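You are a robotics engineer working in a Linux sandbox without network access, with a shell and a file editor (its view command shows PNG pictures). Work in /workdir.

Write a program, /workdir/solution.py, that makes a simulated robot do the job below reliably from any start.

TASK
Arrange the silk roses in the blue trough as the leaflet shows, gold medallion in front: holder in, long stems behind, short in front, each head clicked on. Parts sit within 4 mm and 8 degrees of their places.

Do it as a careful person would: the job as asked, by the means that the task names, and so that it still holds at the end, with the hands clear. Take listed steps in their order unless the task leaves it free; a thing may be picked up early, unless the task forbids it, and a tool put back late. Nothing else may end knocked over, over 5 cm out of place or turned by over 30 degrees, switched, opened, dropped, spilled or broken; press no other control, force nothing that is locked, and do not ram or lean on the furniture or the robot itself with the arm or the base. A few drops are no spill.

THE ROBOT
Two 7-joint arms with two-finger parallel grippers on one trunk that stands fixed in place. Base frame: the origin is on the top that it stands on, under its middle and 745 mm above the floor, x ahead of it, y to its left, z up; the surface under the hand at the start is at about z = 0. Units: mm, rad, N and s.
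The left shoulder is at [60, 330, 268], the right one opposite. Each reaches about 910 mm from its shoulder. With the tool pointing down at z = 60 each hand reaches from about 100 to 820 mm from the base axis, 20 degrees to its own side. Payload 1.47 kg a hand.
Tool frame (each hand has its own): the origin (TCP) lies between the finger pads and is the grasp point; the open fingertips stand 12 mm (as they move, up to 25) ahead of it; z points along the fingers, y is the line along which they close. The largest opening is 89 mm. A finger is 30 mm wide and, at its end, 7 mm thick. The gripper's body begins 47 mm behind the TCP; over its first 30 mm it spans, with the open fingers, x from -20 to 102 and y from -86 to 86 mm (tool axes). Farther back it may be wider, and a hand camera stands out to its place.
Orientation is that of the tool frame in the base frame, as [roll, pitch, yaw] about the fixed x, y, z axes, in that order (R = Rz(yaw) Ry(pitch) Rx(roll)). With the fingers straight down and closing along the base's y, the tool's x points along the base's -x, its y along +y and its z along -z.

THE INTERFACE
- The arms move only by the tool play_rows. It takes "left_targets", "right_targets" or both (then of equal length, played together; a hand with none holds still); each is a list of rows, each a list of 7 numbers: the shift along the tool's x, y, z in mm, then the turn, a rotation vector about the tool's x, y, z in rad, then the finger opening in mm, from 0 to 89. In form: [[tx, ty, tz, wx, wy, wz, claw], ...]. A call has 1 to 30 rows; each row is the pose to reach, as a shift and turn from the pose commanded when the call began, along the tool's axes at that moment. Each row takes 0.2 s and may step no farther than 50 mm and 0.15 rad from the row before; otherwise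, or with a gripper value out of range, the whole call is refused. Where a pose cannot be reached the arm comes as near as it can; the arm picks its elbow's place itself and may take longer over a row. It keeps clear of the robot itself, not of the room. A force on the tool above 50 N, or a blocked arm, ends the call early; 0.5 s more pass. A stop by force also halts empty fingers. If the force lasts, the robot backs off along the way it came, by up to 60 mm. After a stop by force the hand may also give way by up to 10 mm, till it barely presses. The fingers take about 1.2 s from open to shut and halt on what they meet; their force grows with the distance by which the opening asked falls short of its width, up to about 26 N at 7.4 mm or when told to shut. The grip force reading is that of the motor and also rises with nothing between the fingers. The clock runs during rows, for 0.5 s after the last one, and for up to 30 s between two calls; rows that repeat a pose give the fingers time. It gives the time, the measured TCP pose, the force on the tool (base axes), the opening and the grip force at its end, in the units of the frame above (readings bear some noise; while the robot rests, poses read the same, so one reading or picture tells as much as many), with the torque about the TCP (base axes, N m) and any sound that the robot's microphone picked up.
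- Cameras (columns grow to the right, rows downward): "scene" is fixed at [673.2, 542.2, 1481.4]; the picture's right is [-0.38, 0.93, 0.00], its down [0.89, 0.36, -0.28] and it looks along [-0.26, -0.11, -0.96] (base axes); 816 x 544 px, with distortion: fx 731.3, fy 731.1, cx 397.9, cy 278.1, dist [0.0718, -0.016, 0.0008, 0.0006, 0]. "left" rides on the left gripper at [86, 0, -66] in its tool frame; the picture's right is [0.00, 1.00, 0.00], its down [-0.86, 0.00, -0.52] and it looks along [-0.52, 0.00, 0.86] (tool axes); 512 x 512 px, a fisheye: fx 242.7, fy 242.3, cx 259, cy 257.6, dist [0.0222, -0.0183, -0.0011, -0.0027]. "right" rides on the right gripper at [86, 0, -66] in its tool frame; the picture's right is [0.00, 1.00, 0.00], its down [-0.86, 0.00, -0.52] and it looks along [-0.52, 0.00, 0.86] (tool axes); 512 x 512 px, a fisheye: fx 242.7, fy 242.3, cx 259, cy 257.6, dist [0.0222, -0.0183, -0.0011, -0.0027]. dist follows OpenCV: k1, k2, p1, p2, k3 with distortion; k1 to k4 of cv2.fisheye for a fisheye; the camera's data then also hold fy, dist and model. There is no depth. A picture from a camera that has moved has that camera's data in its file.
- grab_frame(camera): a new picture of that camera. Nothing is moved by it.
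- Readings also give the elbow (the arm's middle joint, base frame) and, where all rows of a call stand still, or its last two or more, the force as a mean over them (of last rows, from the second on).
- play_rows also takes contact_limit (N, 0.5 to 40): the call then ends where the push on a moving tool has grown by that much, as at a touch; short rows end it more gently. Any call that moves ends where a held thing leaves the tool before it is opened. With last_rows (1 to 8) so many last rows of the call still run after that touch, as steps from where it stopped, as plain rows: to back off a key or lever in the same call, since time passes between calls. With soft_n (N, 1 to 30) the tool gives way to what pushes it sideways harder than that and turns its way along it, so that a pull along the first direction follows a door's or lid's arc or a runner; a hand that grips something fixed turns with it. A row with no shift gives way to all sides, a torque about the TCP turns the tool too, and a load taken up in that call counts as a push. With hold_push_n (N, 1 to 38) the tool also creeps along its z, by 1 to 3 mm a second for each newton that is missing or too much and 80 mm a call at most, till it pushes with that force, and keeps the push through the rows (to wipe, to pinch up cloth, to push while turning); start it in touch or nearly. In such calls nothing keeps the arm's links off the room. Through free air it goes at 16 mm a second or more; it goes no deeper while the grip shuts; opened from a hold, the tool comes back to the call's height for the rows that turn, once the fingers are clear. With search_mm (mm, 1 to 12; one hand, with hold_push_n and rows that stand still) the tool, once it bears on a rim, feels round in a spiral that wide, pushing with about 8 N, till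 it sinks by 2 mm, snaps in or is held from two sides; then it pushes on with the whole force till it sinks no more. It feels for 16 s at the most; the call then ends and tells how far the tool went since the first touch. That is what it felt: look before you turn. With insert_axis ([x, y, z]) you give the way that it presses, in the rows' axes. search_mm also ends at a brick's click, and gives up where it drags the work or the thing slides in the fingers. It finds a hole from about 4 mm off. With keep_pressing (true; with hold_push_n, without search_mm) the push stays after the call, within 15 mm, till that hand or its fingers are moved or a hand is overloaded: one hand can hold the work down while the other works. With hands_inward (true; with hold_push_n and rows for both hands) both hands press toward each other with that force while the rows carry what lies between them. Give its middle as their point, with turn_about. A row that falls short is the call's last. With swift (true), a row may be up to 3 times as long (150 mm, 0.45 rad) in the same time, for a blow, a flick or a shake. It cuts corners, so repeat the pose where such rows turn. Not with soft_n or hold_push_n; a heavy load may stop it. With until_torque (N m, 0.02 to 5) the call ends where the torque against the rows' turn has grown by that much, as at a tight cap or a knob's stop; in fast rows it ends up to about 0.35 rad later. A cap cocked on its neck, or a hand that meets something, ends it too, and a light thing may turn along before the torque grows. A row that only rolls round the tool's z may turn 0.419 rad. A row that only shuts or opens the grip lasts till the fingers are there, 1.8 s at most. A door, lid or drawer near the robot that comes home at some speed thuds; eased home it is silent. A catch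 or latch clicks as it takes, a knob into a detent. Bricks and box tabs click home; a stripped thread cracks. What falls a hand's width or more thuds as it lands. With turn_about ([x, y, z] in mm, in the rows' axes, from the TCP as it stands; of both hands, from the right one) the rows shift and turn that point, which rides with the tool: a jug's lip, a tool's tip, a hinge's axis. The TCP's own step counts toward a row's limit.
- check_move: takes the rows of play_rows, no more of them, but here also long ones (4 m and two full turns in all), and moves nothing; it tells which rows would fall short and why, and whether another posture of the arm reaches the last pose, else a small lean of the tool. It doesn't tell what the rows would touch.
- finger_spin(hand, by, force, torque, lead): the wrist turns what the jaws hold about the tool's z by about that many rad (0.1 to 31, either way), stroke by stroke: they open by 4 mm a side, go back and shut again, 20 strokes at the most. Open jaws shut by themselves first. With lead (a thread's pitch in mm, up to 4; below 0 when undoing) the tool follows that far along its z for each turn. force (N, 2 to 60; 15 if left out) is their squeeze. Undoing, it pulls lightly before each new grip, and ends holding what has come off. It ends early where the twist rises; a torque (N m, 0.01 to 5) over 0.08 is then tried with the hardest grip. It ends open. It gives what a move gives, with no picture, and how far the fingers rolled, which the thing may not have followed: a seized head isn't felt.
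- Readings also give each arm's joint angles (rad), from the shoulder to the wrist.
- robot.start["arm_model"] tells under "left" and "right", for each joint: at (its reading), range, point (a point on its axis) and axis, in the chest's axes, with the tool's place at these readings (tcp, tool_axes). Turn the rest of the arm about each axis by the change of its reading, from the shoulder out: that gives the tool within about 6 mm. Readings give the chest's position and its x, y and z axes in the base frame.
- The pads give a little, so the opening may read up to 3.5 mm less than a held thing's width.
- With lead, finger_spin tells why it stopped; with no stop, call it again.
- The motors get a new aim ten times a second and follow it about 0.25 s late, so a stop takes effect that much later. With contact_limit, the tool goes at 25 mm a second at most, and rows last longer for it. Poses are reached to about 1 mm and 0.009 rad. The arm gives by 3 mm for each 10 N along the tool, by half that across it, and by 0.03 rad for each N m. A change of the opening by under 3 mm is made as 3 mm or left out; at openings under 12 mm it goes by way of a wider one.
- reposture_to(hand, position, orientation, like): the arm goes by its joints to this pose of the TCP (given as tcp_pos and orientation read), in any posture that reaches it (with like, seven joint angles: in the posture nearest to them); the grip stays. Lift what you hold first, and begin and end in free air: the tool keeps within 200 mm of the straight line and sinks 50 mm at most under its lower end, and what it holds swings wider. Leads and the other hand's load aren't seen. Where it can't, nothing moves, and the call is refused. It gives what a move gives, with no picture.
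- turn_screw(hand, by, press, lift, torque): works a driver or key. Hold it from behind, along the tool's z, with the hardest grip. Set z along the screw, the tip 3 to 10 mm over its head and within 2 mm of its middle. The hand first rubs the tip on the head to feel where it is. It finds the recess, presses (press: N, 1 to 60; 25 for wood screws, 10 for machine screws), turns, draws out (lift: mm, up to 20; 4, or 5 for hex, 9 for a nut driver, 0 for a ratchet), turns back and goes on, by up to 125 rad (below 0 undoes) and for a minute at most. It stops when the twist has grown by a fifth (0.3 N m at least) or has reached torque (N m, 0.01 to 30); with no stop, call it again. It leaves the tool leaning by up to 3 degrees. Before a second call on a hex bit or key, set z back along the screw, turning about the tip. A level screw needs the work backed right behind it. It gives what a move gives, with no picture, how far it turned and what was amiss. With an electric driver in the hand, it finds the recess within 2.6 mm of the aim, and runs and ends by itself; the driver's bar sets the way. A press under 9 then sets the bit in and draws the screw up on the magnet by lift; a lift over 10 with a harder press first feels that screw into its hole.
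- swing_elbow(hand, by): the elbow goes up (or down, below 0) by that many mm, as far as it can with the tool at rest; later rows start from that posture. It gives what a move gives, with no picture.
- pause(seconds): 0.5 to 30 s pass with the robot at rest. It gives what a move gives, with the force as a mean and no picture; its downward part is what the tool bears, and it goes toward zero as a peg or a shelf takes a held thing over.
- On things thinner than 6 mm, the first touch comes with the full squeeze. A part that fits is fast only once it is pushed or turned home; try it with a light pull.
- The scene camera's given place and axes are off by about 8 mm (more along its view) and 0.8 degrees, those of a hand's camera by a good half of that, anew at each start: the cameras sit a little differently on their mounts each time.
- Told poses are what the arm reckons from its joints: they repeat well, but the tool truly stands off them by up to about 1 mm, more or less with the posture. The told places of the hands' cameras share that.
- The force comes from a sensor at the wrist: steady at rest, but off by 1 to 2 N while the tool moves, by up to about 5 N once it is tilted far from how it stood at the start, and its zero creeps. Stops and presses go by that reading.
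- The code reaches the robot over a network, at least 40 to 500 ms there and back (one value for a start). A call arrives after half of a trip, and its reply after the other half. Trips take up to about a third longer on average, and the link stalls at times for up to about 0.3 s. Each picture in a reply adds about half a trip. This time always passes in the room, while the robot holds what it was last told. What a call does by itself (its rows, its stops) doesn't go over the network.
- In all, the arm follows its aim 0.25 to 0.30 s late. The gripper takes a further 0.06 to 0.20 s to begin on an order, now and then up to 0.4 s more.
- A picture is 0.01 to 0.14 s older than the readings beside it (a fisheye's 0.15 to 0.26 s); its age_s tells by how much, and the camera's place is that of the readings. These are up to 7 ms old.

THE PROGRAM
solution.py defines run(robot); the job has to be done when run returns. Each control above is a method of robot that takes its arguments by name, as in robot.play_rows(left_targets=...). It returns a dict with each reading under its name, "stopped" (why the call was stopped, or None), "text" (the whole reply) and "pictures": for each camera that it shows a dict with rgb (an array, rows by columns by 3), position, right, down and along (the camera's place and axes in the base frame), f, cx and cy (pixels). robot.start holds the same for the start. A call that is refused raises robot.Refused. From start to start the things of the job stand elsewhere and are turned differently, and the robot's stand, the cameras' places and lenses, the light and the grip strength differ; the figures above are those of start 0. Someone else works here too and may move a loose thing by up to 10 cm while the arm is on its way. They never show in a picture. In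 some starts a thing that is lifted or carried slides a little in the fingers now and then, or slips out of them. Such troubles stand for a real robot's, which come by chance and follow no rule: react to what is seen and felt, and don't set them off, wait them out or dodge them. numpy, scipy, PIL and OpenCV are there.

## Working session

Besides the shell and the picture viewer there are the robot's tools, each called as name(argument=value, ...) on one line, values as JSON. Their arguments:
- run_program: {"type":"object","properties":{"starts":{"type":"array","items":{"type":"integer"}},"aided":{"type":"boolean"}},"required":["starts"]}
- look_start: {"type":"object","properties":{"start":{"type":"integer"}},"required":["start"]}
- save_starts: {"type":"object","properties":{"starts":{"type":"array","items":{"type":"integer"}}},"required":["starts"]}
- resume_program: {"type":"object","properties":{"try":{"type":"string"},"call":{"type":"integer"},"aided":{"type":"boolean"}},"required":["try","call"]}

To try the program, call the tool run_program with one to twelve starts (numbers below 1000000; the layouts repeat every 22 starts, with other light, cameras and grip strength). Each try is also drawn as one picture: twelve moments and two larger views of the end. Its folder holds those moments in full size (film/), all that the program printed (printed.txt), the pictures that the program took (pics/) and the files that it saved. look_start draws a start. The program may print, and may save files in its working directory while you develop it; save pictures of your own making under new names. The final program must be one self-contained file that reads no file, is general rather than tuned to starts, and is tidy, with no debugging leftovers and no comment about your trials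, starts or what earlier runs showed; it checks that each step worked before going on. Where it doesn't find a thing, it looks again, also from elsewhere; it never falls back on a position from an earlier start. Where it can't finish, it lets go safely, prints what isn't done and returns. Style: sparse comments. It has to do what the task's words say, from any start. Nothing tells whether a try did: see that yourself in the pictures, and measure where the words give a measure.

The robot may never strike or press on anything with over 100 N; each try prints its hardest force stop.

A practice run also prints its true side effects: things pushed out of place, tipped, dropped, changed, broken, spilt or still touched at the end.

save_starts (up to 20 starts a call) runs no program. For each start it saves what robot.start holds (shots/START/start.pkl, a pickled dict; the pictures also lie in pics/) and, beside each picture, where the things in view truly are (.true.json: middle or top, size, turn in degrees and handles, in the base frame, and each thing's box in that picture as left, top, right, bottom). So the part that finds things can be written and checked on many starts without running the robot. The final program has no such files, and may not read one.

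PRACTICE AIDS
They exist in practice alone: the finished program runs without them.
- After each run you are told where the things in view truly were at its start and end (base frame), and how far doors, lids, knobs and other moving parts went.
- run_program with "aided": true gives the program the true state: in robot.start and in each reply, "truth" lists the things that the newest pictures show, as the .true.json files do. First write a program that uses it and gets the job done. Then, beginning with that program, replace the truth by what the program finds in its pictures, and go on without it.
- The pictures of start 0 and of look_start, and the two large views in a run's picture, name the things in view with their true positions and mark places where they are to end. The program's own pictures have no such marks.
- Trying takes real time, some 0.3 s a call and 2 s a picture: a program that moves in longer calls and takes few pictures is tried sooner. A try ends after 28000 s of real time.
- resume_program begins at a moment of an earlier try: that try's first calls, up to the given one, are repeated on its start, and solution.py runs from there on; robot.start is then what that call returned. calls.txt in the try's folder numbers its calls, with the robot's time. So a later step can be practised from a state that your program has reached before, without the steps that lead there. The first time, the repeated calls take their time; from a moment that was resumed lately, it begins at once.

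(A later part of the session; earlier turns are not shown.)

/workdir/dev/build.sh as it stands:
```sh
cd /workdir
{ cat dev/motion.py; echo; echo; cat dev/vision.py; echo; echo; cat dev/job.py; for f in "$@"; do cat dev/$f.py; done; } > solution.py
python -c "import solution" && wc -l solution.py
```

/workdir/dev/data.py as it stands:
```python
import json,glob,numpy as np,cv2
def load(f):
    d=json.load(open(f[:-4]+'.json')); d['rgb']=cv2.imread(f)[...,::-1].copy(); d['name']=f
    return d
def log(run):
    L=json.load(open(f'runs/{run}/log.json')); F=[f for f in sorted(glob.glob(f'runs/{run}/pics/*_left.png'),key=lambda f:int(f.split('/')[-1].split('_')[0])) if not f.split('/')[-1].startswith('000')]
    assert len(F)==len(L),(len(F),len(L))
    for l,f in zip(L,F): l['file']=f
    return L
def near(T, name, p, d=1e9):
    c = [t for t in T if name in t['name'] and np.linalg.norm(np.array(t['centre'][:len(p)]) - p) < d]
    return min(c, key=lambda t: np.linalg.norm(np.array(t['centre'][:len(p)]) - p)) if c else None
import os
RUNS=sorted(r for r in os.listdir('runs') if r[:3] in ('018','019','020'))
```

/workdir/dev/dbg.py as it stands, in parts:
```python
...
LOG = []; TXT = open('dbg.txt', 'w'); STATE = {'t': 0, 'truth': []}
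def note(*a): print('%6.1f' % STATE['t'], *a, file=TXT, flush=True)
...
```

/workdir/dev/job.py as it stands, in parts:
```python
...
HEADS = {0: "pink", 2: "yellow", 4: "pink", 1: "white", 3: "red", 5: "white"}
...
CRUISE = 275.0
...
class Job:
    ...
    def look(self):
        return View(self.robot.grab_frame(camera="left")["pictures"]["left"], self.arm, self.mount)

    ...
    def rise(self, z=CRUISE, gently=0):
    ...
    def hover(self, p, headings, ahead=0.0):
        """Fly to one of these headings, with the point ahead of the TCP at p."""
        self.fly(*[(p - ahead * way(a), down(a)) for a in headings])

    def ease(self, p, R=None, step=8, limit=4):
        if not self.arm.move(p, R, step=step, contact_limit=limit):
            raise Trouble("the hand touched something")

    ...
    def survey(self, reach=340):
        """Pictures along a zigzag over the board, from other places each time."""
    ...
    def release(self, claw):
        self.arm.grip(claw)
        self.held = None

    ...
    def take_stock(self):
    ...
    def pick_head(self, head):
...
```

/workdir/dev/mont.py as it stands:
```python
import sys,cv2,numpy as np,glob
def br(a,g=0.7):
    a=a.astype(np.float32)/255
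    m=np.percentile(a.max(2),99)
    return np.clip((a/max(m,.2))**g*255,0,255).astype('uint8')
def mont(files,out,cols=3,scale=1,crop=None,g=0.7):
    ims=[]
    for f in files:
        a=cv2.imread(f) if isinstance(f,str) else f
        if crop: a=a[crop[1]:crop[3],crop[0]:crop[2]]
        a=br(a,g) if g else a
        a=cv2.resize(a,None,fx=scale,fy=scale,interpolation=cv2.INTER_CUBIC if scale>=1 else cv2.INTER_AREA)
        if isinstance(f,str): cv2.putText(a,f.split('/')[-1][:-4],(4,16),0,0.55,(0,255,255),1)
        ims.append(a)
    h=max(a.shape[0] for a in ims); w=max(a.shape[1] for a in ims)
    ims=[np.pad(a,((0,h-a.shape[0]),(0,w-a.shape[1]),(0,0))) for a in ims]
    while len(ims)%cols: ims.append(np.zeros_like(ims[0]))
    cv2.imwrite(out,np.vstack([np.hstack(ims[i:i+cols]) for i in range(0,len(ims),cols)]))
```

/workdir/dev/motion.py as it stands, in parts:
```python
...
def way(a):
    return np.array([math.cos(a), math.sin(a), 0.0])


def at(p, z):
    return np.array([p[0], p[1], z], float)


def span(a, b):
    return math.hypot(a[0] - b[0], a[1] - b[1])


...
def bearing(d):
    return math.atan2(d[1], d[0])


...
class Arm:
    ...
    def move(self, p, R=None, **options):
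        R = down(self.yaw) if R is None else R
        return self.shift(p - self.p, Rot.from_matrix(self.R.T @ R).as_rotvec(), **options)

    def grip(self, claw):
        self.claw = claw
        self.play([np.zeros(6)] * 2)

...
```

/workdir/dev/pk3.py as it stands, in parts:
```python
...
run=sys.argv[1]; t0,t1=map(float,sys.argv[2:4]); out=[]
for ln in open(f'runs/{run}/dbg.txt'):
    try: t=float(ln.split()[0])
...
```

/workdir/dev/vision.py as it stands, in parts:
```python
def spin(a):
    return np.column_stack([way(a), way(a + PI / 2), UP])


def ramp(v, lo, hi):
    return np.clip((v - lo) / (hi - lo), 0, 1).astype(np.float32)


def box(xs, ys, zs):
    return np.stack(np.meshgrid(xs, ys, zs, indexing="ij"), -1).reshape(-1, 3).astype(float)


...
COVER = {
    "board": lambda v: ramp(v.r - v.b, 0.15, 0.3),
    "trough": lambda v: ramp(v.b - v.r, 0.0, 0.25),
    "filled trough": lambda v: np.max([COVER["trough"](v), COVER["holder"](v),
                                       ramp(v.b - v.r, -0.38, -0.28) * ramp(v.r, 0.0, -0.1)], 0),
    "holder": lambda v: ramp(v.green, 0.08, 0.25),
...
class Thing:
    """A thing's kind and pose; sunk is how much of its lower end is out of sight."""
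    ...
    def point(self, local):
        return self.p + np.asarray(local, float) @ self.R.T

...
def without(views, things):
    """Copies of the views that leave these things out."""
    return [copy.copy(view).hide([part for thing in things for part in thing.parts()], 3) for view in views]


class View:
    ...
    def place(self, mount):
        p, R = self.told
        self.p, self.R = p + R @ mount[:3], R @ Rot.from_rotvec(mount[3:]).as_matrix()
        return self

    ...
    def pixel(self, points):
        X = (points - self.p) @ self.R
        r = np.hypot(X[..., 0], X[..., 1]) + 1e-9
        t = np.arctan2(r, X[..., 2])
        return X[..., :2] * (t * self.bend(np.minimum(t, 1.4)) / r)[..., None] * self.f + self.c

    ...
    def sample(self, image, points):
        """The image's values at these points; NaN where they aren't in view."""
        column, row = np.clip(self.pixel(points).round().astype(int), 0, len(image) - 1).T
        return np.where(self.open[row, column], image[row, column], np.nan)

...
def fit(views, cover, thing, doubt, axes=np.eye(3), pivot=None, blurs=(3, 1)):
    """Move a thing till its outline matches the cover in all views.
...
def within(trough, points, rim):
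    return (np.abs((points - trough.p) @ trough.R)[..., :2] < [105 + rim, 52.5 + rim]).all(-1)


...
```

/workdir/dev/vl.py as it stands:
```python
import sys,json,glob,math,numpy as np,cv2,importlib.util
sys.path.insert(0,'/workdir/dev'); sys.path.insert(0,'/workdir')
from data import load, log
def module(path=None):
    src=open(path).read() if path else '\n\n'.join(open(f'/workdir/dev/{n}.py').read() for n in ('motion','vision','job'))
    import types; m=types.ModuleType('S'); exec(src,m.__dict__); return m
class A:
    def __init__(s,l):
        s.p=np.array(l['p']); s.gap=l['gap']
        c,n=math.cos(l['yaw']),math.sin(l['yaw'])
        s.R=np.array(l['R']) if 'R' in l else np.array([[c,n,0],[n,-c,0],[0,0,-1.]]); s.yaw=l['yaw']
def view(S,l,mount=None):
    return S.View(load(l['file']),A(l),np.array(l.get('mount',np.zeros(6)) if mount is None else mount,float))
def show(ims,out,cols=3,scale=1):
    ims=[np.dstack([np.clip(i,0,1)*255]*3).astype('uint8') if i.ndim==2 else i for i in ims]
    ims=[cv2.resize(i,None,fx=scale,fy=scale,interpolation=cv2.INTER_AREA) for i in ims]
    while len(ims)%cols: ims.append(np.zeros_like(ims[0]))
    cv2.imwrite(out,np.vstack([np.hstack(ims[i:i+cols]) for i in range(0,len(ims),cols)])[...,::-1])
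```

```bash
cd /workdir; python dev/final.py $(cd runs; ls -d 061_*); grep -B12 -A22 "TROUBLE it slipped out of the fingers (white)" runs/061_start1137/dbg.txt | cut -c1-190; grep -B7 "TROUBLE it slipped out of the fingers (long)" runs/061_start1137/dbg.txt | cut -c1-150; python - <<'EOF'
import json
L=json.load(open('runs/061_start1137/log.json'))
last=None
for k,l in enumerate(L):
    for t in l['truth']:
        if 'white' in t['name'] and t['tilt']>5 and (t['centre']!=last): print(k,l['t'],t); last=t['centre']
EOF
```

```text
061_start1019 holder 1.0 | 2.7 2.9 1.0 1.4 0.3/t1 1.3 | 2.7 2.9 1.0 1.4 1.7/t1 1.3
061_start1070 holder 1.0 | 1.0 1.0 1.1 1.1 0.5 1.3 | 1.0 1.0 1.1 1.1 0.5 1.3
061_start1112 holder 1.0 | 1.4 1.0 2.2 1.0 3.0 3.2 | 1.4 1.0 2.2 1.0 3.0 3.2
061_start1128 holder 2.2 | 2.8 2.8 3.4 3.3 2.2 2.6 | 2.8 2.8 3.4 3.3 2.2 2.6
061_start1133 holder 1.4 | 0.6 1.9 1.6 2.6/t2 3.6 2.5 | 0.6 1.9/y40 1.6 3.5/t2/y12 3.6 2.5
061_start1137 holder 2.2 | 2.5 1.5 2.5 2.0 2.2 2.6 | 2.5 1.5 2.5/y8 2.0 -- 2.6/y13
061_start1140 holder 1.0 | 1.4 1.0 1.4 2.0 2.0 2.2 | 1.4 1.0 1.4 2.0/y12 2.0 2.2/y12
061_start1142 holder 0.0 | 1.0 1.0 1.3 0.5 1.1 1.0 | 1.0 1.0 1.3 0.5 1.1 1.0
061_start1198 holder 1.4 | 2.0 1.7 2.0 1.0 2.2 2.0 | 2.0/y13 1.7 2.0 1.0 2.2/y12 2.0
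061_start458 holder 1.0 | 1.4 0.0 2.0 0.0 1.4 1.0 | 1.4 0.0 2.0 0.0 1.4 1.0
 845.1   X [312.4 334.1 201.2] [ 0.5 -0.3  0.8] ["stopped in row 6 (left hand): the force on the tool changed by as much as was asked; the commanded pose now lies on the row's line, as far a
 846.7   X [311.7 334.3 199.6] [ 1.5  0.2 16.5] ['heard: snap']
 849.3 put_head 
 851.4 look 119 crown<<lambda> [312.  335.6 253.3] -1.78 64.4
 851.4   fit spot_head red [311.32 336.   195.5 ] d [-3.01  0.66  0.  ] dyaw 0.0 share 0.94 err [-0.68  1.   -0.  ] yaw -86.0 tilt 0.0/0
 863.7 look 120 pick_head<crown [298.5 661.6 139.4] 1.5 70.0
 863.7   fit pick_head white [297.87 656.46  52.  ] d [-0.36 -4.92  0.  ] dyaw 0.0 share 0.95 err [-1.13  0.46 -0.5 ] yaw -0.8 tilt 0.0/0
 866.0 look 121 pick_head<crown [298.  656.2 100.6] 1.5 70.0
 866.0   fit pick_head white [297.96 656.59  52.  ] d [0.09 0.14 0.  ] dyaw 0.0 share 0.95 err [-1.04  0.59 -0.5 ] yaw -0.8 tilt 0.0/0
 870.1 take white [-0.53 -0.    5.4 ] gap 48.3
 874.0 lift [ 0.5 -0.3 -0.5]
 876.4   X [363.3 524.6 284.6] [ 1.2 -1.7  1.4] ['heard: thud', 'stopped (left hand): the held thing left the tool; the commanded pose is now the measured one']
 876.4 TROUBLE it slipped out of the fingers (white)
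 879.9 look 122 survey<take_stock [342.8 662.5 275.6] 3.08 88.9
 882.0 look 123 survey<take_stock [394.5 546.6 274.6] 3.08 88.9
 885.8 look 124 survey<take_stock [327.2 435.7 274.9] 3.07 88.9
 887.8 look 125 survey<take_stock [379.6 319.4 274.8] 3.08 88.9
 889.5 look 126 survey<take_stock [312.5 209.8 274.9] 3.07 88.9
 892.3 look 127 survey<take_stock [365.4  93.2 275.1] 3.07 88.9
 893.9 look 128 survey<take_stock [297.1 -16.5 275.2] 3.08 88.9
 893.9 take_stock [0]
 893.9 TROUBLE none is seen
 896.3 look 129 survey<take_stock [337.2 -18.9 274.8] 3.08 88.9
 897.8 look 130 survey<take_stock [406.2 113.6 275.1] 3.08 88.9
 900.8 look 131 survey<take_stock [355.3 252.6 274.4] 3.07 88.9
 904.7 look 132 survey<take_stock [424.2 383.9 274.8] 3.07 88.9
 906.9 look 133 survey<take_stock [373.8 523.5 274.4] 3.07 88.9
 909.6 look 134 survey<take_stock [441.8 655.7 274.7] 3.08 88.9
 909.6 take_stock [1]
 918.5 look 135 pick_head<crown [360.5 540.5 139.9] 1.51 69.6
 918.5   fit pick_head white [365.11 541.85  52.  ] d [4.65 0.82 0.  ] dyaw 0.0 share 0.35 err [ 4.11 -1.15 14.5 ] yaw -87.8 tilt 0.0/51
 918.5 TROUBLE the head isn't where it was
 924.3 look 136 survey<take_stock [361.9 661.6 275.1] 3.08 88.9
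 926.4 look 137 survey<take_stock [413.9 544.9 275.1] 3.08 88.9
 930.3 look 138 survey<take_stock [347.5 435.2 275.1] 3.08 88.9
 245.2 look 45 check_stem<plant [288.4 356.5 225.1] -1.43 23.4
 249.9 look 46 pick_stem<plant [250.6 -10.2 230.4] -2.39 23.4
 249.9 study long [250.67 -11.36   9.  ] yaw 177.6 share 0.92 err [-0.33 -0.36  0.  ] yaw 0.6 tilt 0.0/0
 254.1 look 47 pick_stem<plant [249.7 -12.  179.1] -2.84 23.4
 254.1 study long [250.71 -11.2    8.87] yaw 177.5 share 0.93 err [-0.29 -0.2  -0.13] yaw 0.5 tilt 0.0/0
 259.2 take long [ -0.63   0.   119.13] gap 8.0
 262.0   X [250.8 -10.7 221.2] [ 0.4 -0.2 -0.1] ['stopped in row 4 (left hand): the held thing left the tool; the commanded pose is now the measured o
 263.2 TROUBLE it slipped out of the fingers (long)
--
 277.9 take_stock [('short', [380.0, -18.0, 56.0], 0.0), ('short', [389.0, 131.0, 56.0], 0.0), ('short', [385.0, 57.0, 56.0], 0.0), ('long', [247.0, -
 285.1 look 54 pick_stem<plant [247.3 -11.5 229.8] -2.25 23.4
 285.1 study long [247.34 -12.2    9.  ] yaw -175.1 share 0.88 err [-0.66  0.8   0.  ] yaw -0.1 tilt 0.0/3
 289.3 look 55 pick_stem<plant [246.9 -12.7 179.1] -2.71 23.4
 289.3 study long [247.79 -12.2    8.09] yaw -174.6 share 0.89 err [-0.21  0.8  -0.91] yaw 0.4 tilt 0.0/3
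 294.4 take long [  0.39   0.   118.9 ] gap 8.0
 298.1   X [248.3 -12.  278.9] [ 0.4 -0.1 -0.2] ['heard: thud', 'stopped in row 6 (left hand): the held thing left the tool; the commanded pose is now
 298.1 TROUBLE it slipped out of the fingers (long)
122 879.9 {'name': 'white silk rose', 'centre': [361.0, 543.0, 27.0], 'size': [49.0, 49.0, 41.0], 'yaw': 174.0, 'tilt': 51, 'foot_top_z': [-13.0, 67.0]}
```

```bash
cd /workdir && for f in $(grep -l "held thing left" runs/*/dbg.txt); do if ! grep -q " DROP " $f; then echo "== $f"; grep -B4 "held thing left" $f | grep -E " take | lift | aim |held thing|look" | cut -c1-110; fi; done | head -70
```

```text
== runs/023_start36/dbg.txt
  58.9 look 16 overlook<put_holder [312.3 267.2 214.6] 1.6 88.7
  58.9   fit overlook trough [310.26 326.91   0.  ] d [-0.37 -0.01  0.  ] dyaw -0.0 share 0.98 spill 0.02 err 
  66.7 look 17 put_holder<g [456.  330.2 150. ] 1.6 88.7
  73.5 take holder [-0.32 -0.   28.2 ] gap 9.9
  75.6   X [456.6 331.  103. ] [0.1 0.  0. ] ['stopped in row 1 (left hand): the held thing left the tool; the
== runs/027_start126/dbg.txt
1691.4 look 88 pick_lying<stand_up [444.6 277.3 109.9] -3.03 19.5
1703.8 look 89 pick_lying<stand_up [445.3 278.1 110.1] 0.37 19.5
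1722.4 take short [-76.89  -0.    55.52] gap 8.2
1725.8   X [445.6 321.3 148.4] [ 1.   0.3 -1.6] ['stopped in row 4 (left hand): the held thing left the tool; 
== runs/027_start148/dbg.txt
1302.0 aim [330.22 246.79  81.07]
1313.7   X [658.8 406.9 468.5] [ 1.2 -1.  -2. ] ['heard: thud, thud', 'stopped (left hand): the held thing lef
== runs/028_start124/dbg.txt
 205.2 look 38 pick_lying<stand_up [279.  -19.2 110.5] 0.59 19.5
 217.0 look 39 pick_lying<stand_up [277.9 -19.6 109.4] -1.81 19.5
 238.6 take long [-94.34   0.    19.49] gap 8.0
 243.3   X [298.8 -37.4 284.2] [-0.1  0.6 -0.3] ['heard: thud', 'stopped (left hand): the held thing left the 
== runs/040_start19/dbg.txt
 422.2 look 59 pick_stem<plant [ 436.2 -143.9  143.7] -2.83 23.6
 427.1 take short [ 0.17 -0.   91.39] gap 8.1
 430.5 lift [-0.5 -0.4 -0.6]
 433.0   X [493.8  23.7 303.1] [1.1 1.8 0.6] ['heard: thud', 'stopped (left hand): the held thing left the too
== runs/040_start42/dbg.txt
 480.8 look 61 pick_stem<plant [231.6 -70.7 144.1] 2.73 23.5
 486.4 take short [ 0.64  0.   92.44] gap 8.1
 489.9 lift [-0.4  0.4 -0.4]
 491.8   X [283.7 -21.3 265.9] [2.3 2.4 1.4] ['heard: thud', 'stopped (left hand): the held thing left the too
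== runs/061_start1137/dbg.txt
 254.1 look 47 pick_stem<plant [249.7 -12.  179.1] -2.84 23.4
 259.2 take long [ -0.63   0.   119.13] gap 8.0
 262.0   X [250.8 -10.7 221.2] [ 0.4 -0.2 -0.1] ['stopped in row 4 (left hand): the held thing left the tool; 
 289.3 look 55 pick_stem<plant [246.9 -12.7 179.1] -2.71 23.4
 294.4 take long [  0.39   0.   118.9 ] gap 8.0
 298.1   X [248.3 -12.  278.9] [ 0.4 -0.1 -0.2] ['heard: thud', 'stopped in row 6 (left hand): the held thing 
 866.0 look 121 pick_head<crown [298.  656.2 100.6] 1.5 70.0
 870.1 take white [-0.53 -0.    5.4 ] gap 48.3
 874.0 lift [ 0.5 -0.3 -0.5]
 876.4   X [363.3 524.6 284.6] [ 1.2 -1.7  1.4] ['heard: thud', 'stopped (left hand): the held thing left the 
```

```bash
cd /workdir && cat > dev/a8.py <<'EOF'
from vl import *
from mont import br
S=module(); L=log('061_start1137'); ims=[]
for k in (123,133,135,137):
    v=view(S,L[k]); c=v.pixel(np.array([361,543,27.])).astype(int); a=load(L[k]['file'])['rgb']; r=int(242*55/np.linalg.norm(v.p-[361,543,27]))
    ims.append(cv2.resize(br(a[max(c[1]-r,0):c[1]+r,c[0]-r:c[0]+r]),(300,300),interpolation=cv2.INTER_CUBIC))
n=0
for run in ('061_start1198','061_start1140'):
  L=log(run)
  for l in L:
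    for t in l['truth']:
        if 'silk' in t['name'] and t['centre'][2]<50 and n<8:
            v=view(S,l); d=np.array(t['centre'])-v.p; c=v.pixel(np.array(t['centre'])).astype(int); r=int(242*55/np.linalg.norm(d))
            if np.linalg.norm(d)<215 and np.hypot(*d[:2])>-0.75*d[2] and r<c[0]<512-r and r<c[1]<330 and v.open[c[1],c[0]]:
                ims.append(cv2.resize(br(load(l['file'])['rgb'][c[1]-r:c[1]+r,c[0]-r:c[0]+r]),(300,300),interpolation=cv2.INTER_CUBIC)); n+=1
show(ims,'/tmp/o.png',4)
EOF
python dev/a8.py
```

```text
(no output)
```

View /tmp/o.png

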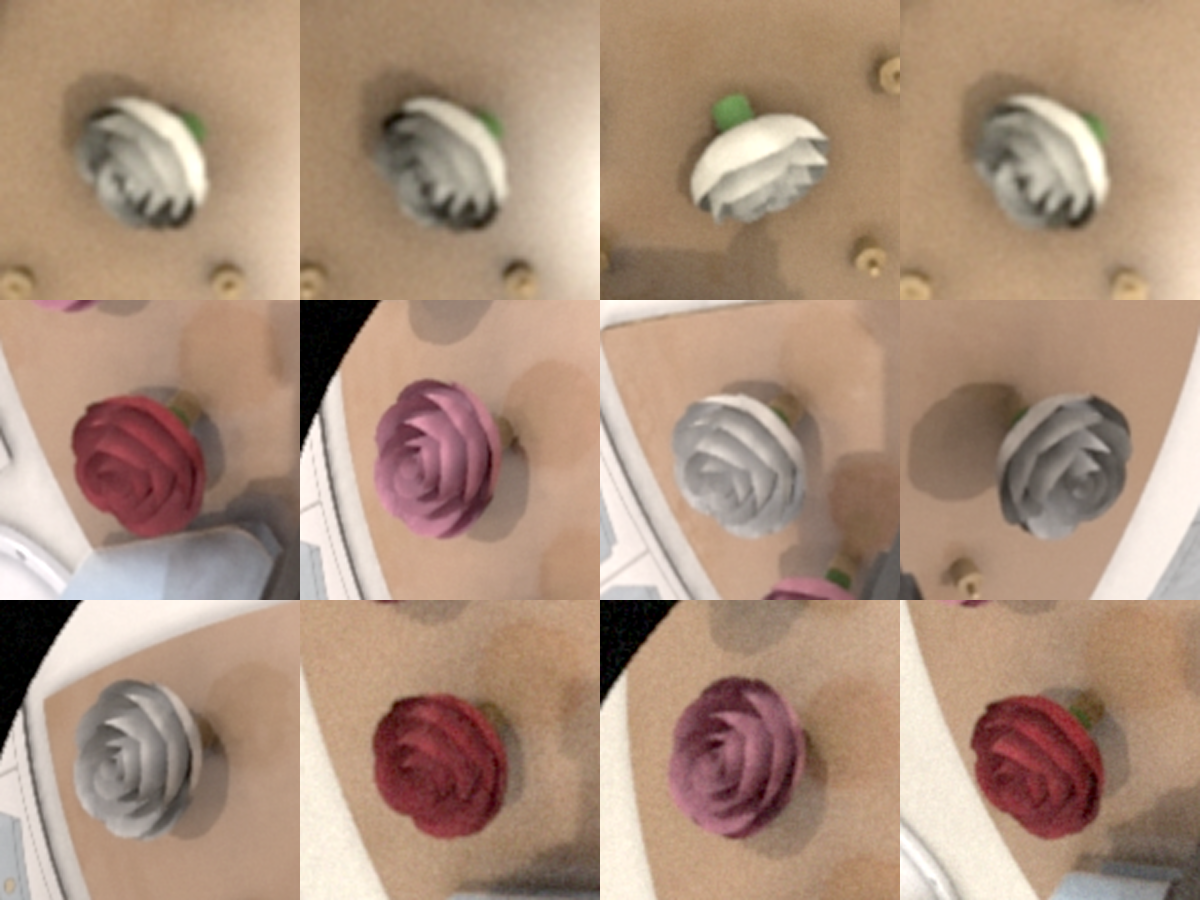

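```bash
cd /workdir && cat > dev/hprobe.py <<'EOF'

def crown_(s, hole):
    if not hasattr(s, 'rng'):
        s.rng = np.random.default_rng(int(abs(s.robot.start['left_tcp_pos'][0] * 1000 + s.robot.start['right_tcp_pos'][1] * 10)))
        s.take_stock(); s.mine = list(s.loose)
    head = min((t for t in s.mine if t.kind == HEADS[hole]), key=lambda t: span(t.p, s.trough.p)); s.mine.remove(head)
    s.loose = list(s.mine)
    s.heads[hole] = Thing('red', [0, 0, -100])
    lift = s.lift; s.lift = lambda: None
    try: s.pick_head(head)
    finally: s.lift = lift
    f = s.rng.uniform(-0.7, 1.0)
    lift(CRUISE + min(f, 0) * 270)
    if f > 0: s.arm.move(s.arm.p + f * (at(s.place(hole), CRUISE) - s.arm.p))
    p = s.arm.p; before = [t for t in STATE['truth'] if 'silk' in t['name']]
    s.release(60); s.rise(); s.arm.grip(89)
    seen = {}
    for v in s.survey():
        pass
    for l in LOG[-8:]:
        for t in l['truth']:
            if 'silk' in t['name'] and (t['tilt'] > 3 or t['centre'][2] != 42) and l['tag'].startswith('survey') and l['t'] > STATE['t'] - 35: seen[t['name'][:3], round(t['centre'][0] / 15), round(t['centre'][1] / 15)] = t
    new = [t for k, t in seen.items() if k not in getattr(s, 'old', {})]; s.old = seen
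    note('DROP', HEADS[hole], 'f %.2f' % f, p.round(), [(t['name'][:3], t['centre'], t['tilt'], 'board', ((t['centre'] - s.board.p) @ s.board.R)[:2].round().tolist()) for t in new])
    for t in new[:1]:
        c = np.array(t['centre'])
        for turn in (0.5, 2.6, 4.7):
            try:
                s.rise(); s.hover(at(c, 275), turn + np.array([0, 0.4, -0.4]))
                if not within(s.trough, c, 110): s.ease(at(c, 150), step=20)
                s.look()
            except Trouble: pass
Job.crown = crown_
Job.straighten = lambda s: None
EOF
sh dev/build.sh dbg hprobe
```

```text
1430 solution.py
```

run_program(starts=[1001,1005,1008,1013,1018], aided=true)

```text
start 1001: the program ran to its end; ended at 1064 s after 512 calls; force stops 0; side effects: none; picture: runs/062_start1001/film.png
truly, at the start (base frame, mm): blue flower trough middle [263.0, 199.0, 47.0], turned -61.0 degrees; green stem holder middle [418.0, 238.0, 43.0], turned 91.0 degrees; long rose stem middle [254.0, -95.0, 73.0], turned -179.0 degrees; long rose stem middle [253.0, -20.0, 73.0], turned -179.0 degrees; long rose stem middle [252.0, 55.0, 73.0], turned -179.0 degrees; short rose stem middle [384.0, -92.0, 56.0], turned -179.0 degrees; short rose stem middle [383.0, -17.0, 56.0], turned -179.0 degrees; short rose stem middle [382.0, 58.0, 56.0], turned -179.0 degrees; white silk rose middle [373.0, 495.0, 42.0], turned 91.0 degrees; red silk rose middle [255.0, 410.0, 42.0], turned 91.0 degrees; white silk rose middle [252.0, 574.0, 42.0], turned 91.0 degrees; pink silk rose middle [375.0, 413.0, 42.0], turned 91.0 degrees; yellow silk rose middle [372.0, 577.0, 42.0], turned 91.0 degrees; pink silk rose middle [253.0, 492.0, 42.0], turned 91.0 degrees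; brown work board middle [318.0, 237.0, 16.0], turned 91.0 degrees; rose leaflet middle [15.0, 646.0, 133.0], turned 93.0 degrees
truly, at the end (base frame, mm): blue flower trough middle [263.0, 199.0, 47.0], turned -61.0 degrees; green stem holder middle [262.0, 199.0, 70.0], turned 119.0 degrees; long rose stem middle [254.0, 271.0, 108.0], turned -61.0 degrees; long rose stem middle [318.0, 155.0, 108.0], turned -62.0 degrees; long rose stem middle [286.0, 213.0, 108.0], turned -58.0 degrees; short rose stem middle [205.0, 243.0, 91.0], turned -61.0 degrees; short rose stem middle [270.0, 128.0, 91.0], turned -62.0 degrees; short rose stem middle [238.0, 186.0, 91.0], turned -61.0 degrees; white silk rose middle [374.0, 494.0, 42.0], turned 93.0 degrees; red silk rose middle [212.0, 466.0, 30.0], turned -11.0 degrees; white silk rose middle [252.0, 575.0, 42.0], turned 92.0 degrees; pink silk rose middle [251.0, 340.0, 27.0], turned 94.0 degrees; yellow silk rose middle [338.0, 523.0, 34.0], turned -144.0 degrees; pink silk rose middle [422.0, 277.0, 27.0], turned -76.0 degrees; rose leaflet middle [15.0, 650.0, 133.0], turned 93.0 degrees; brown work board middle [318.0, 237.0, 16.0], turned 91.0 degrees
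white head: the hand touched something
white head: min() iterable argument is empty
white head: min() iterable argument is empty
white head: min() iterable argument is empty
white head: min() iterable argument is empty
not done: white head in place 5

start 1005: the program ran to its end; ended at 769 s after 477 calls; force stops 0; side effects: none; picture: runs/062_start1005/film.png
truly, at the start (base frame, mm): blue flower trough middle [287.0, 340.0, 47.0], turned -102.0 degrees; green stem holder middle [439.0, 309.0, 43.0], turned 87.0 degrees; long rose stem middle [251.0, -11.0, 73.0], turned 177.0 degrees; long rose stem middle [255.0, 64.0, 73.0], turned 177.0 degrees; long rose stem middle [259.0, 138.0, 73.0], turned 177.0 degrees; short rose stem middle [381.0, -19.0, 56.0], turned 177.0 degrees; short rose stem middle [385.0, 56.0, 56.0], turned 177.0 degrees; short rose stem middle [389.0, 131.0, 56.0], turned 177.0 degrees; white silk rose middle [414.0, 567.0, 42.0], turned 87.0 degrees; red silk rose middle [289.0, 492.0, 42.0], turned 87.0 degrees; white silk rose middle [299.0, 656.0, 42.0], turned 87.0 degrees; pink silk rose middle [409.0, 486.0, 42.0], turned 87.0 degrees; yellow silk rose middle [419.0, 649.0, 42.0], turned 87.0 degrees; pink silk rose middle [294.0, 574.0, 42.0], turned 87.0 degrees; brown work board middle [339.0, 314.0, 16.0], turned 87.0 degrees
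truly, at the end (base frame, mm): blue flower trough middle [287.0, 340.0, 47.0], turned -102.0 degrees; green stem holder middle [286.0, 341.0, 70.0], turned 78.0 degrees; long rose stem middle [328.0, 398.0, 108.0], turned -134.0 degrees; long rose stem middle [301.0, 269.0, 108.0], turned -151.0 degrees; long rose stem middle [315.0, 336.0, 108.0], turned -36.0 degrees; short rose stem middle [272.0, 411.0, 91.0], turned -62.0 degrees; short rose stem middle [245.0, 282.0, 91.0], turned -101.0 degrees; short rose stem middle [258.0, 346.0, 91.0], turned -101.0 degrees; white silk rose middle [378.0, 507.0, 30.0], turned -139.0 degrees; red silk rose middle [306.0, 421.0, 97.0], turned 84.0 degrees; white silk rose middle [308.0, 311.0, 96.0], turned 62.0 degrees; pink silk rose middle [363.0, 468.0, 27.0], turned 88.0 degrees; yellow silk rose middle [323.0, 607.0, 30.0], turned 65.0 degrees; pink silk rose middle [153.0, 574.0, 18.0], turned 176.0 degrees; brown work board middle [339.0, 314.0, 16.0], turned 87.0 degrees

start 1008: the program ran to its end; ended at 975 s after 524 calls; force stops 0; side effects: none; picture: runs/062_start1008/film.png
truly, at the start (base frame, mm): blue flower trough middle [351.0, 300.0, 47.0], turned 90.0 degrees; green stem holder middle [496.0, 300.0, 43.0], turned 90.0 degrees; long rose stem middle [327.0, -30.0, 73.0], turned -180.0 degrees; long rose stem middle [327.0, 45.0, 73.0], turned -180.0 degrees; long rose stem middle [327.0, 120.0, 73.0], turned -180.0 degrees; short rose stem middle [440.0, -48.0, 56.0], turned -15.0 degrees; short rose stem middle [457.0, 45.0, 56.0], turned -180.0 degrees; short rose stem middle [457.0, 120.0, 56.0], turned -180.0 degrees; white silk rose middle [456.0, 557.0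, 42.0], turned 90.0 degrees; red silk rose middle [336.0, 475.0, 42.0], turned 90.0 degrees; white silk rose middle [336.0, 639.0, 42.0], turned 90.0 degrees; pink silk rose middle [456.0, 475.0, 42.0], turned 90.0 degrees; yellow silk rose middle [456.0, 639.0, 42.0], turned 90.0 degrees; pink silk rose middle [336.0, 557.0, 42.0], turned 90.0 degrees; brown work board middle [396.0, 300.0, 16.0], turned 90.0 degrees
truly, at the end (base frame, mm): blue flower trough middle [351.0, 300.0, 47.0], turned 90.0 degrees; green stem holder middle [351.0, 299.0, 70.0], turned 90.0 degrees; long rose stem middle [323.0, 233.0, 108.0], turned 89.0 degrees; long rose stem middle [324.0, 364.0, 108.0], turned 87.0 degrees; long rose stem middle [321.0, 298.0, 108.0], turned 125.0 degrees; short rose stem middle [379.0, 232.0, 91.0], turned 106.0 degrees; short rose stem middle [379.0, 364.0, 91.0], turned 90.0 degrees; short rose stem middle [380.0, 298.0, 91.0], turned 89.0 degrees; white silk rose middle [411.0, 499.0, 27.0], turned -11.0 degrees; red silk rose middle [329.0, 326.0, 124.0], turned -36.0 degrees; white silk rose middle [352.0, 534.0, 27.0], turned 90.0 degrees; pink silk rose middle [441.0, 258.0, 30.0], turned 75.0 degrees; yellow silk rose middle [450.0, 609.0, 30.0], turned 90.0 degrees; pink silk rose middle [266.0, 558.0, 30.0], turned 88.0 degrees; brown work board middle [396.0, 300.0, 16.0], turned 90.0 degrees; rose leaflet middle [15.0, 631.0, 133.0], turned 88.0 degrees

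start 1013: the program ran to its end; ended at 878 s after 533 calls; force stops 0; side effects: none; picture: runs/062_start1013/film.png
truly, at the start (base frame, mm): blue flower trough middle [306.0, 272.0, 47.0], turned 88.0 degrees; green stem holder middle [434.0, 297.0, 43.0], turned -93.0 degrees; long rose stem middle [267.0, -57.0, 73.0], turned 178.0 degrees; long rose stem middle [270.0, 18.0, 73.0], turned 178.0 degrees; long rose stem middle [273.0, 93.0, 73.0], turned 178.0 degrees; short rose stem middle [397.0, -62.0, 56.0], turned 178.0 degrees; short rose stem middle [400.0, 13.0, 56.0], turned 178.0 degrees; short rose stem middle [403.0, 88.0, 56.0], turned 178.0 degrees; white silk rose middle [421.0, 524.0, 42.0], turned 88.0 degrees; red silk rose middle [298.0, 447.0, 42.0], turned 88.0 degrees; white silk rose middle [305.0, 611.0, 42.0], turned 88.0 degrees; pink silk rose middle [418.0, 442.0, 42.0], turned 88.0 degrees; yellow silk rose middle [425.0, 606.0, 42.0], turned 88.0 degrees; pink silk rose middle [301.0, 529.0, 42.0], turned 88.0 degrees; brown work board middle [350.0, 270.0, 16.0], turned 88.0 degrees
truly, at the end (base frame, mm): blue flower trough middle [306.0, 272.0, 47.0], turned 88.0 degrees; green stem holder middle [305.0, 274.0, 70.0], turned -92.0 degrees; long rose stem middle [274.0, 209.0, 108.0], turned 87.0 degrees; long rose stem middle [280.0, 341.0, 108.0], turned 87.0 degrees; long rose stem middle [277.0, 275.0, 108.0], turned 88.0 degrees; short rose stem middle [330.0, 207.0, 91.0], turned 88.0 degrees; short rose stem middle [335.0, 338.0, 91.0], turned 88.0 degrees; short rose stem middle [333.0, 272.0, 91.0], turned 87.0 degrees; white silk rose middle [491.0, 519.0, 30.0], turned 84.0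 degrees; red silk rose middle [235.0, 448.0, 30.0], turned 131.0 degrees; white silk rose middle [285.0, 498.0, 27.0], turned 87.0 degrees; pink silk rose middle [465.0, 155.0, 32.0], turned 46.0 degrees; yellow silk rose middle [424.0, 606.0, 42.0], turned 88.0 degrees; pink silk rose middle [340.0, 401.0, 27.0], turned 89.0 degrees; brown work board middle [350.0, 270.0, 16.0], turned 88.0 degrees; rose leaflet middle [-50.0, 648.0, 133.0], turned 99.0 degrees

start 1018: the program ran to its end; ended at 788 s after 484 calls; force stops 0; side effects: none; picture: runs/062_start1018/film.png
truly, at the start (base frame, mm): blue flower trough middle [304.0, 350.0, 47.0], turned 93.0 degrees; green stem holder middle [446.0, 337.0, 43.0], turned 89.0 degrees; long rose stem middle [270.0, 11.0, 73.0], turned 179.0 degrees; long rose stem middle [271.0, 86.0, 73.0], turned 179.0 degrees; long rose stem middle [273.0, 161.0, 73.0], turned 179.0 degrees; short rose stem middle [400.0, 8.0, 56.0], turned 179.0 degrees; short rose stem middle [401.0, 83.0, 56.0], turned 179.0 degrees; short rose stem middle [403.0, 158.0, 56.0], turned 179.0 degrees; white silk rose middle [411.0, 595.0, 42.0], turned 89.0 degrees; red silk rose middle [290.0, 515.0, 42.0], turned 89.0 degrees; white silk rose middle [293.0, 679.0, 42.0], turned 89.0 degrees; pink silk rose middle [410.0, 513.0, 42.0], turned 89.0 degrees; yellow silk rose middle [413.0, 677.0, 42.0], turned 89.0 degrees; pink silk rose middle [291.0, 597.0, 42.0], turned 89.0 degrees; brown work board middle [346.0, 339.0, 16.0], turned 89.0 degrees
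truly, at the end (base frame, mm): blue flower trough middle [304.0, 350.0, 47.0], turned 93.0 degrees; green stem holder middle [302.0, 350.0, 70.0], turned 93.0 degrees; long rose stem middle [277.0, 282.0, 108.0], turned 92.0 degrees; long rose stem middle [271.0, 414.0, 108.0], turned 92.0 degrees; long rose stem middle [274.0, 349.0, 108.0], turned 93.0 degrees; short rose stem middle [334.0, 285.0, 91.0], turned 93.0 degrees; short rose stem middle [327.0, 417.0, 91.0], turned 93.0 degrees; short rose stem middle [331.0, 351.0, 91.0], turned 93.0 degrees; white silk rose middle [411.0, 595.0, 42.0], turned 89.0 degrees; red silk rose middle [239.0, 516.0, 30.0], turned 88.0 degrees; white silk rose middle [277.0, 481.0, 27.0], turned -9.0 degrees; pink silk rose middle [460.0, 368.0, 27.0], turned 38.0 degrees; yellow silk rose middle [330.0, 648.0, 30.0], turned 21.0 degrees; pink silk rose middle [359.0, 578.0, 30.0], turned 69.0 degrees; brown work board middle [346.0, 339.0, 16.0], turned 89.0 degrees; rose leaflet middle [-43.0, 611.0, 133.0], turned 91.0 degrees
```

```bash
cd /workdir; grep -h " DROP " runs/062_*/dbg.txt | cut -c8-170
```

```text
DROP pink f 0.06 [364. 402. 274.] [('pin', [253.0, 353.0, 27.0], 51, 'board', [111.0, 71.0])]
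DROP yellow f -0.10 [372. 577. 248.] [('yel', [335.0, 523.0, 34.0], 135, 'board', [281.0, -12.0])]
DROP pink f 0.28 [258. 391. 274.] [('pin', [251.0, 340.0, 27.0], 52, 'board', [98.0, 73.0]), ('pin', [422.0, 277.0, 27.0], 51, 'board', [34.0, -98.0])]
DROP white f -0.70 [251. 575.  82.] [('yel', [338.0, 523.0, 34.0], 141, 'board', [281.0, -15.0])]
DROP red f -0.68 [254. 411.  90.] [('red', [212.0, 466.0, 30.0], 180, 'board', [224.0, 111.0])]
DROP pink f 0.18 [384. 471. 274.] [('pin', [363.0, 472.0, 27.0], 50, 'board', [168.0, -20.0])]
DROP yellow f 0.22 [383. 581. 275.] [('yel', [323.0, 607.0, 30.0], 180, 'board', [300.0, 29.0])]
DROP pink f 0.51 [269. 425. 274.] [('pin', [153.0, 574.0, 18.0], 50, 'board', [256.0, 197.0])]
DROP white f -0.30 [414. 566. 194.] [('whi', [378.0, 507.0, 30.0], 180, 'board', [204.0, -32.0])]
DROP red f 0.47 [300. 418. 274.] [('red', [306.0, 421.0, 97.0], 48, 'board', [113.0, 34.0])]
DROP white f 0.89 [300. 311. 275.] [('whi', [308.0, 311.0, 96.0], 51, 'board', [3.0, 25.0])]
DROP pink f 0.91 [386. 257. 274.] [('pin', [441.0, 258.0, 30.0], 180, 'board', [-40.0, -45.0])]
DROP yellow f 0.09 [450. 611. 275.] [('yel', [450.0, 609.0, 30.0], 0, 'board', [311.0, -55.0])]
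DROP pink f -0.33 [335. 557. 186.] [('pin', [266.0, 558.0, 30.0], 180, 'board', [260.0, 129.0])]
DROP white f 0.58 [379. 372. 276.] [('whi', [411.0, 499.0, 27.0], 50, 'board', [201.0, -16.0])]
DROP red f 0.71 [327. 350. 275.] [('red', [329.0, 326.0, 124.0], 104, 'board', [28.0, 67.0])]
DROP white f 0.39 [330. 535. 274.] [('whi', [352.0, 534.0, 27.0], 50, 'board', [236.0, 43.0])]
DROP pink f 0.78 [350. 258. 275.] [('pin', [465.0, 155.0, 32.0], 75, 'board', [-103.0, -124.0])]
DROP yellow f -0.30 [425. 606. 194.] []
DROP pink f 0.67 [324. 401. 274.] [('pin', [324.0, 401.0, 30.0], 0, 'board', [133.0, 33.0])]
DROP white f -0.62 [422. 524. 107.] [('whi', [491.0, 519.0, 30.0], 180, 'board', [262.0, -126.0])]
DROP red f 0.16 [295. 420. 275.] [('red', [235.0, 448.0, 30.0], 180, 'board', [174.0, 125.0]), ('pin', [340.0, 401.0, 27.0], 50, 'board', [134.0, 17.0])]
DROP white f 0.43 [293. 496. 274.] [('whi', [285.0, 498.0, 27.0], 50, 'board', [227.0, 78.0])]
DROP pink f 0.50 [373. 399. 274.] [('pin', [460.0, 368.0, 27.0], 51, 'board', [33.0, -111.0])]
DROP yellow f 0.22 [395. 605. 273.] [('yel', [330.0, 648.0, 30.0], 180, 'board', [309.0, 28.0])]
DROP pink f -0.13 [292. 597. 241.] [('pin', [359.0, 578.0, 30.0], 180, 'board', [240.0, -4.0])]
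DROP white f -0.50 [411. 594. 138.] []
DROP red f -0.39 [289. 514. 170.] [('red', [239.0, 516.0, 30.0], 180, 'board', [174.0, 115.0])]
DROP white f 0.65 [279. 507. 275.] [('whi', [277.0, 481.0, 27.0], 51, 'board', [141.0, 75.0])]
```

```bash
cd /workdir && cat > dev/hd.py <<'EOF'
from vl import *
import re,ast
def cases(runs):
    for run in runs:
        L=log(run)
        for line in open(f'runs/{run}/dbg.txt'):
            if ' DROP ' not in line: continue
            t=float(line.split()[0]); new=ast.literal_eval(line[line.index('] [')+2:])
            if not new: continue
            before=[k for k,l in enumerate(L) if l['t']<=t+0.05]; k=before[-1]
            sv=[]; j=k
            while L[j]['tag'].startswith('survey'): sv.append(L[j]); j-=1
            close=[]; j=k+1
            while j<len(L) and L[j]['tag'].startswith('crown_'): close.append(L[j]); j+=1
            yield dict(run=run,colour={'pin':'pink','yel':'yellow','whi':'white','red':'red'}[new[0][0]],c=np.array(new[0][1]),tilt=new[0][2],survey=sv,close=close)
RUNS=[d.split('/')[1] for d in sorted(glob.glob('runs/062_*'))]
EOF
cat > dev/a9.py <<'EOF'
from hd import *
from mont import br
S=module(); ims=[]
for n,c in enumerate(cases(RUNS)):
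    if n not in (0,1,4,6,8,14,16,19,20,22,17,10): continue
    for l in c['close'][:2]:
        v=view(S,l); p=v.pixel(c['c']).astype(int); r=int(242*50/np.linalg.norm(v.p-c['c'])); cr=np.s_[max(p[1]-r,0):p[1]+r,p[0]-r:p[0]+r]
        rs=lambda a:cv2.resize(a,(150,150),interpolation=cv2.INTER_CUBIC)
        cov=np.dstack([S.COVER[c['colour']](v),S.COVER['stem'](v),S.ramp(abs(v.r-v.b-0.06),0.27,0.14)*S.ramp(v.green,0.27,0.17)*(c['colour']=='white')])
        ims+=[rs(br(load(l['file'])['rgb'][cr])),rs((cov[cr]*255).astype('uint8'))]
show(ims,'/tmp/o.png',8)
EOF
python dev/a9.py
```

```text
(no output)
```

View /tmp/o.png

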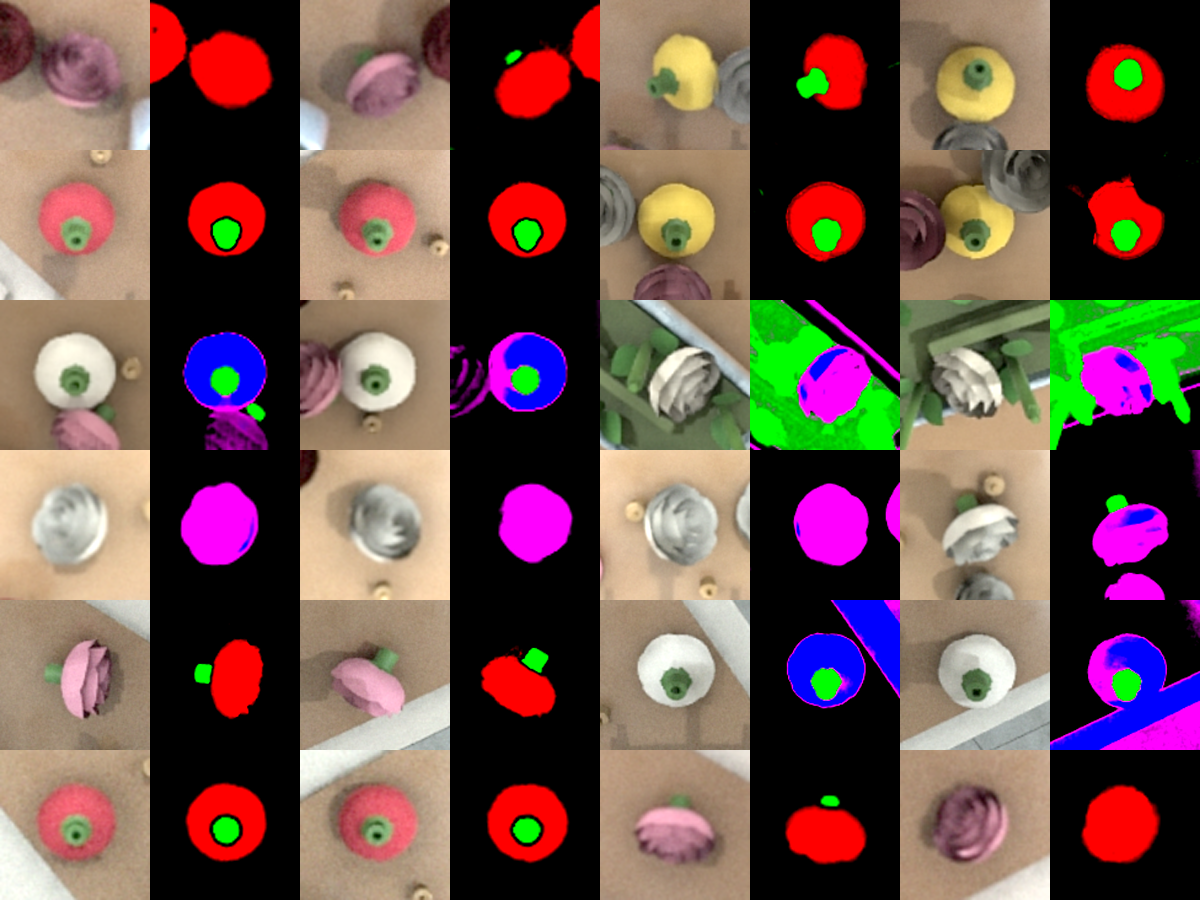

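```bash
cd /workdir && cat > dev/b1.py <<'EOF'
from hd import *
import time,pickle
S=module(); np.set_printoptions(precision=1,suppress=True)
S.COVER['white']=lambda v:S.ramp(abs(v.r-v.b-0.06),0.27,0.14)*S.ramp(v.green,0.27,0.17)
def tipped(colour,p,lean,yaw): return S.Thing(colour,p,S.spin(yaw)@S.Rot.from_euler('y',lean).as_matrix())
def stub(views,head):
    P=head.point(S.box((-3,3),(-3,3),(-22,-28)))
    return np.mean([np.nan_to_num(v.sample(S.COVER['stem'](v),P)) for v in views])
out=[]
for n,c in enumerate(cases(RUNS)):
    if len(c['close'])<3: continue
    views=[view(S,l) for l in c['close']]; t0=time.time()
    others={}
    for l in c['close']:
        for t in l['truth']:
            if 'silk' in t['name'] and np.linalg.norm(t['centre']-c['c'])>10: others[tuple(t['centre'])]=S.Thing('red',np.array(t['centre'])+[0,0,10*math.cos(math.radians(t['tilt']))])
    views=S.without(views,others.values())
    p=c['c']+np.random.default_rng(n).normal(0,4,3)
    G=[tipped(c['colour'],p,l,k*S.PI/3) for l,m in ((0,1),(0.9,6),(2.2,6),(S.PI,1)) for k in range(m)]
    R=[S.fit(views,c['colour'],g,(8,8,8,.5,.5,.5),blurs=(4,)) for g in G]
    best=max(R,key=lambda h:h.gain*(1+stub(views,h)))
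    h=S.fit(views,c['colour'],best,(8,8,8,.5,.5,.5),blurs=(2,1))
    e=h.point([0,0,-10.5])-c['c']; ax=S.way(S.bearing(h.R[:,2]))
    print(n,c['colour'],c['c'],c['tilt'],'lean %.0f'%math.degrees(h.lean),'err',e,'along %.1f'%(e@ax),'share %.2f stub %.2f  %.1fs'%(h.share,stub(views,h),time.time()-t0))
    out.append((n,h.p,h.R))
pickle.dump(out,open('/tmp/hf.pkl','wb'))
EOF
python dev/b1.py
```

```text
0 pink [253. 353.  27.] 51 lean 49 err [-0.8  0.1 -0.6] along -0.7 share 0.94 stub 0.20  0.6s
1 yellow [335. 523.  34.] 135 lean 141 err [ 0.7 -2.4  1.1] along 1.7 share 0.83 stub 0.87  0.8s
2 pink [251. 340.  27.] 52 lean 54 err [-1.3 -0.7  3. ] along -1.1 share 0.88 stub 0.12  0.5s
3 yellow [338. 523.  34.] 141 lean 148 err [ 1.  -2.1  0.9] along 1.9 share 0.81 stub 0.96  0.8s
4 red [212. 466.  30.] 180 lean 177 err [-0.1  0.9  2.7] along -0.0 share 0.79 stub 1.00  0.8s
5 pink [363. 472.  27.] 50 lean 49 err [ 0.5 -1.2 -3.2] along -0.6 share 0.95 stub 0.13  0.6s
6 yellow [323. 607.  30.] 180 lean 176 err [-1.1  0.6  3.4] along -0.7 share 0.76 stub 1.00  0.8s
7 pink [153. 574.  18.] 50 lean 55 err [-0.8  0.4  2.7] along -0.6 share 0.96 stub 0.32  0.7s
8 white [378. 507.  30.] 180 lean 175 err [0.6 1.2 7. ] along 1.3 share 0.81 stub 0.89  0.6s
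9 red [306. 421.  97.] 48 lean 57 err [-2.4 -0.2  2.1] along -2.3 share 0.94 stub 0.22  0.6s
10 white [308. 311.  96.] 51 lean 128 err [ -0.4 -12.6   9.9] along -12.6 share 0.93 stub 0.50  0.7s
11 pink [441. 258.  30.] 180 lean 179 err [0.2 0.5 4.4] along -0.1 share 0.81 stub 0.94  0.6s
12 yellow [450. 609.  30.] 0 lean 4 err [ 0.4  1.  -1.4] along -0.3 share 0.95 stub 0.00  0.8s
13 pink [266. 558.  30.] 180 lean 177 err [-0.5  1.8  3. ] along -0.7 share 0.80 stub 0.95  0.8s
14 white [411. 499.  27.] 50 lean 34 err [ 0.3  1.5 -0.2] along 1.4 share 0.94 stub 0.05  0.6s
15 red [329. 326. 124.] 104 lean 103 err [0.1 0.5 1.3] along -0.4 share 0.85 stub 0.99  0.7s
16 white [352. 534.  27.] 50 lean 40 err [ 0.4  0.4 -0.5] along 0.4 share 0.96 stub 0.19  0.8s
17 pink [465. 155.  32.] 75 lean 74 err [-0.6 -0.8  1.2] along 0.5 share 0.94 stub 0.64  0.8s
18 pink [324. 401.  30.] 0 lean 157 err [ 0.1  4.9 22.4] along -4.9 share 0.93 stub 0.00  0.6s
19 white [491. 519.  30.] 180 lean 167 err [ 2.6  1.5 14. ] along 3.0 share 0.81 stub 0.62  0.8s
20 red [235. 448.  30.] 180 lean 179 err [-0.2  0.4  3.1] along -0.0 share 0.80 stub 0.99  0.5s
21 white [285. 498.  27.] 50 lean 43 err [ 0.4 -0.4 -0.4] along -0.4 share 0.96 stub 0.25  0.8s
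22 pink [460. 368.  27.] 51 lean 52 err [ 1.5 -0.4  0.3] along -1.3 share 0.94 stub 0.17  0.6s
23 yellow [330. 648.  30.] 180 lean 170 err [ 0.9 -1.4  2.3] along -1.6 share 0.78 stub 0.92  0.8s
24 pink [359. 578.  30.] 180 lean 174 err [-0.9  0.2  3.5] along -0.8 share 0.79 stub 0.88  0.8s
25 red [239. 516.  30.] 180 lean 178 err [-0.1 -0.4  2.7] along -0.2 share 0.79 stub 0.99  0.6s
26 white [277. 481.  27.] 51 lean 45 err [ 1.2 -0.  11.3] along -1.1 share 0.87 stub 0.06  0.6s
```

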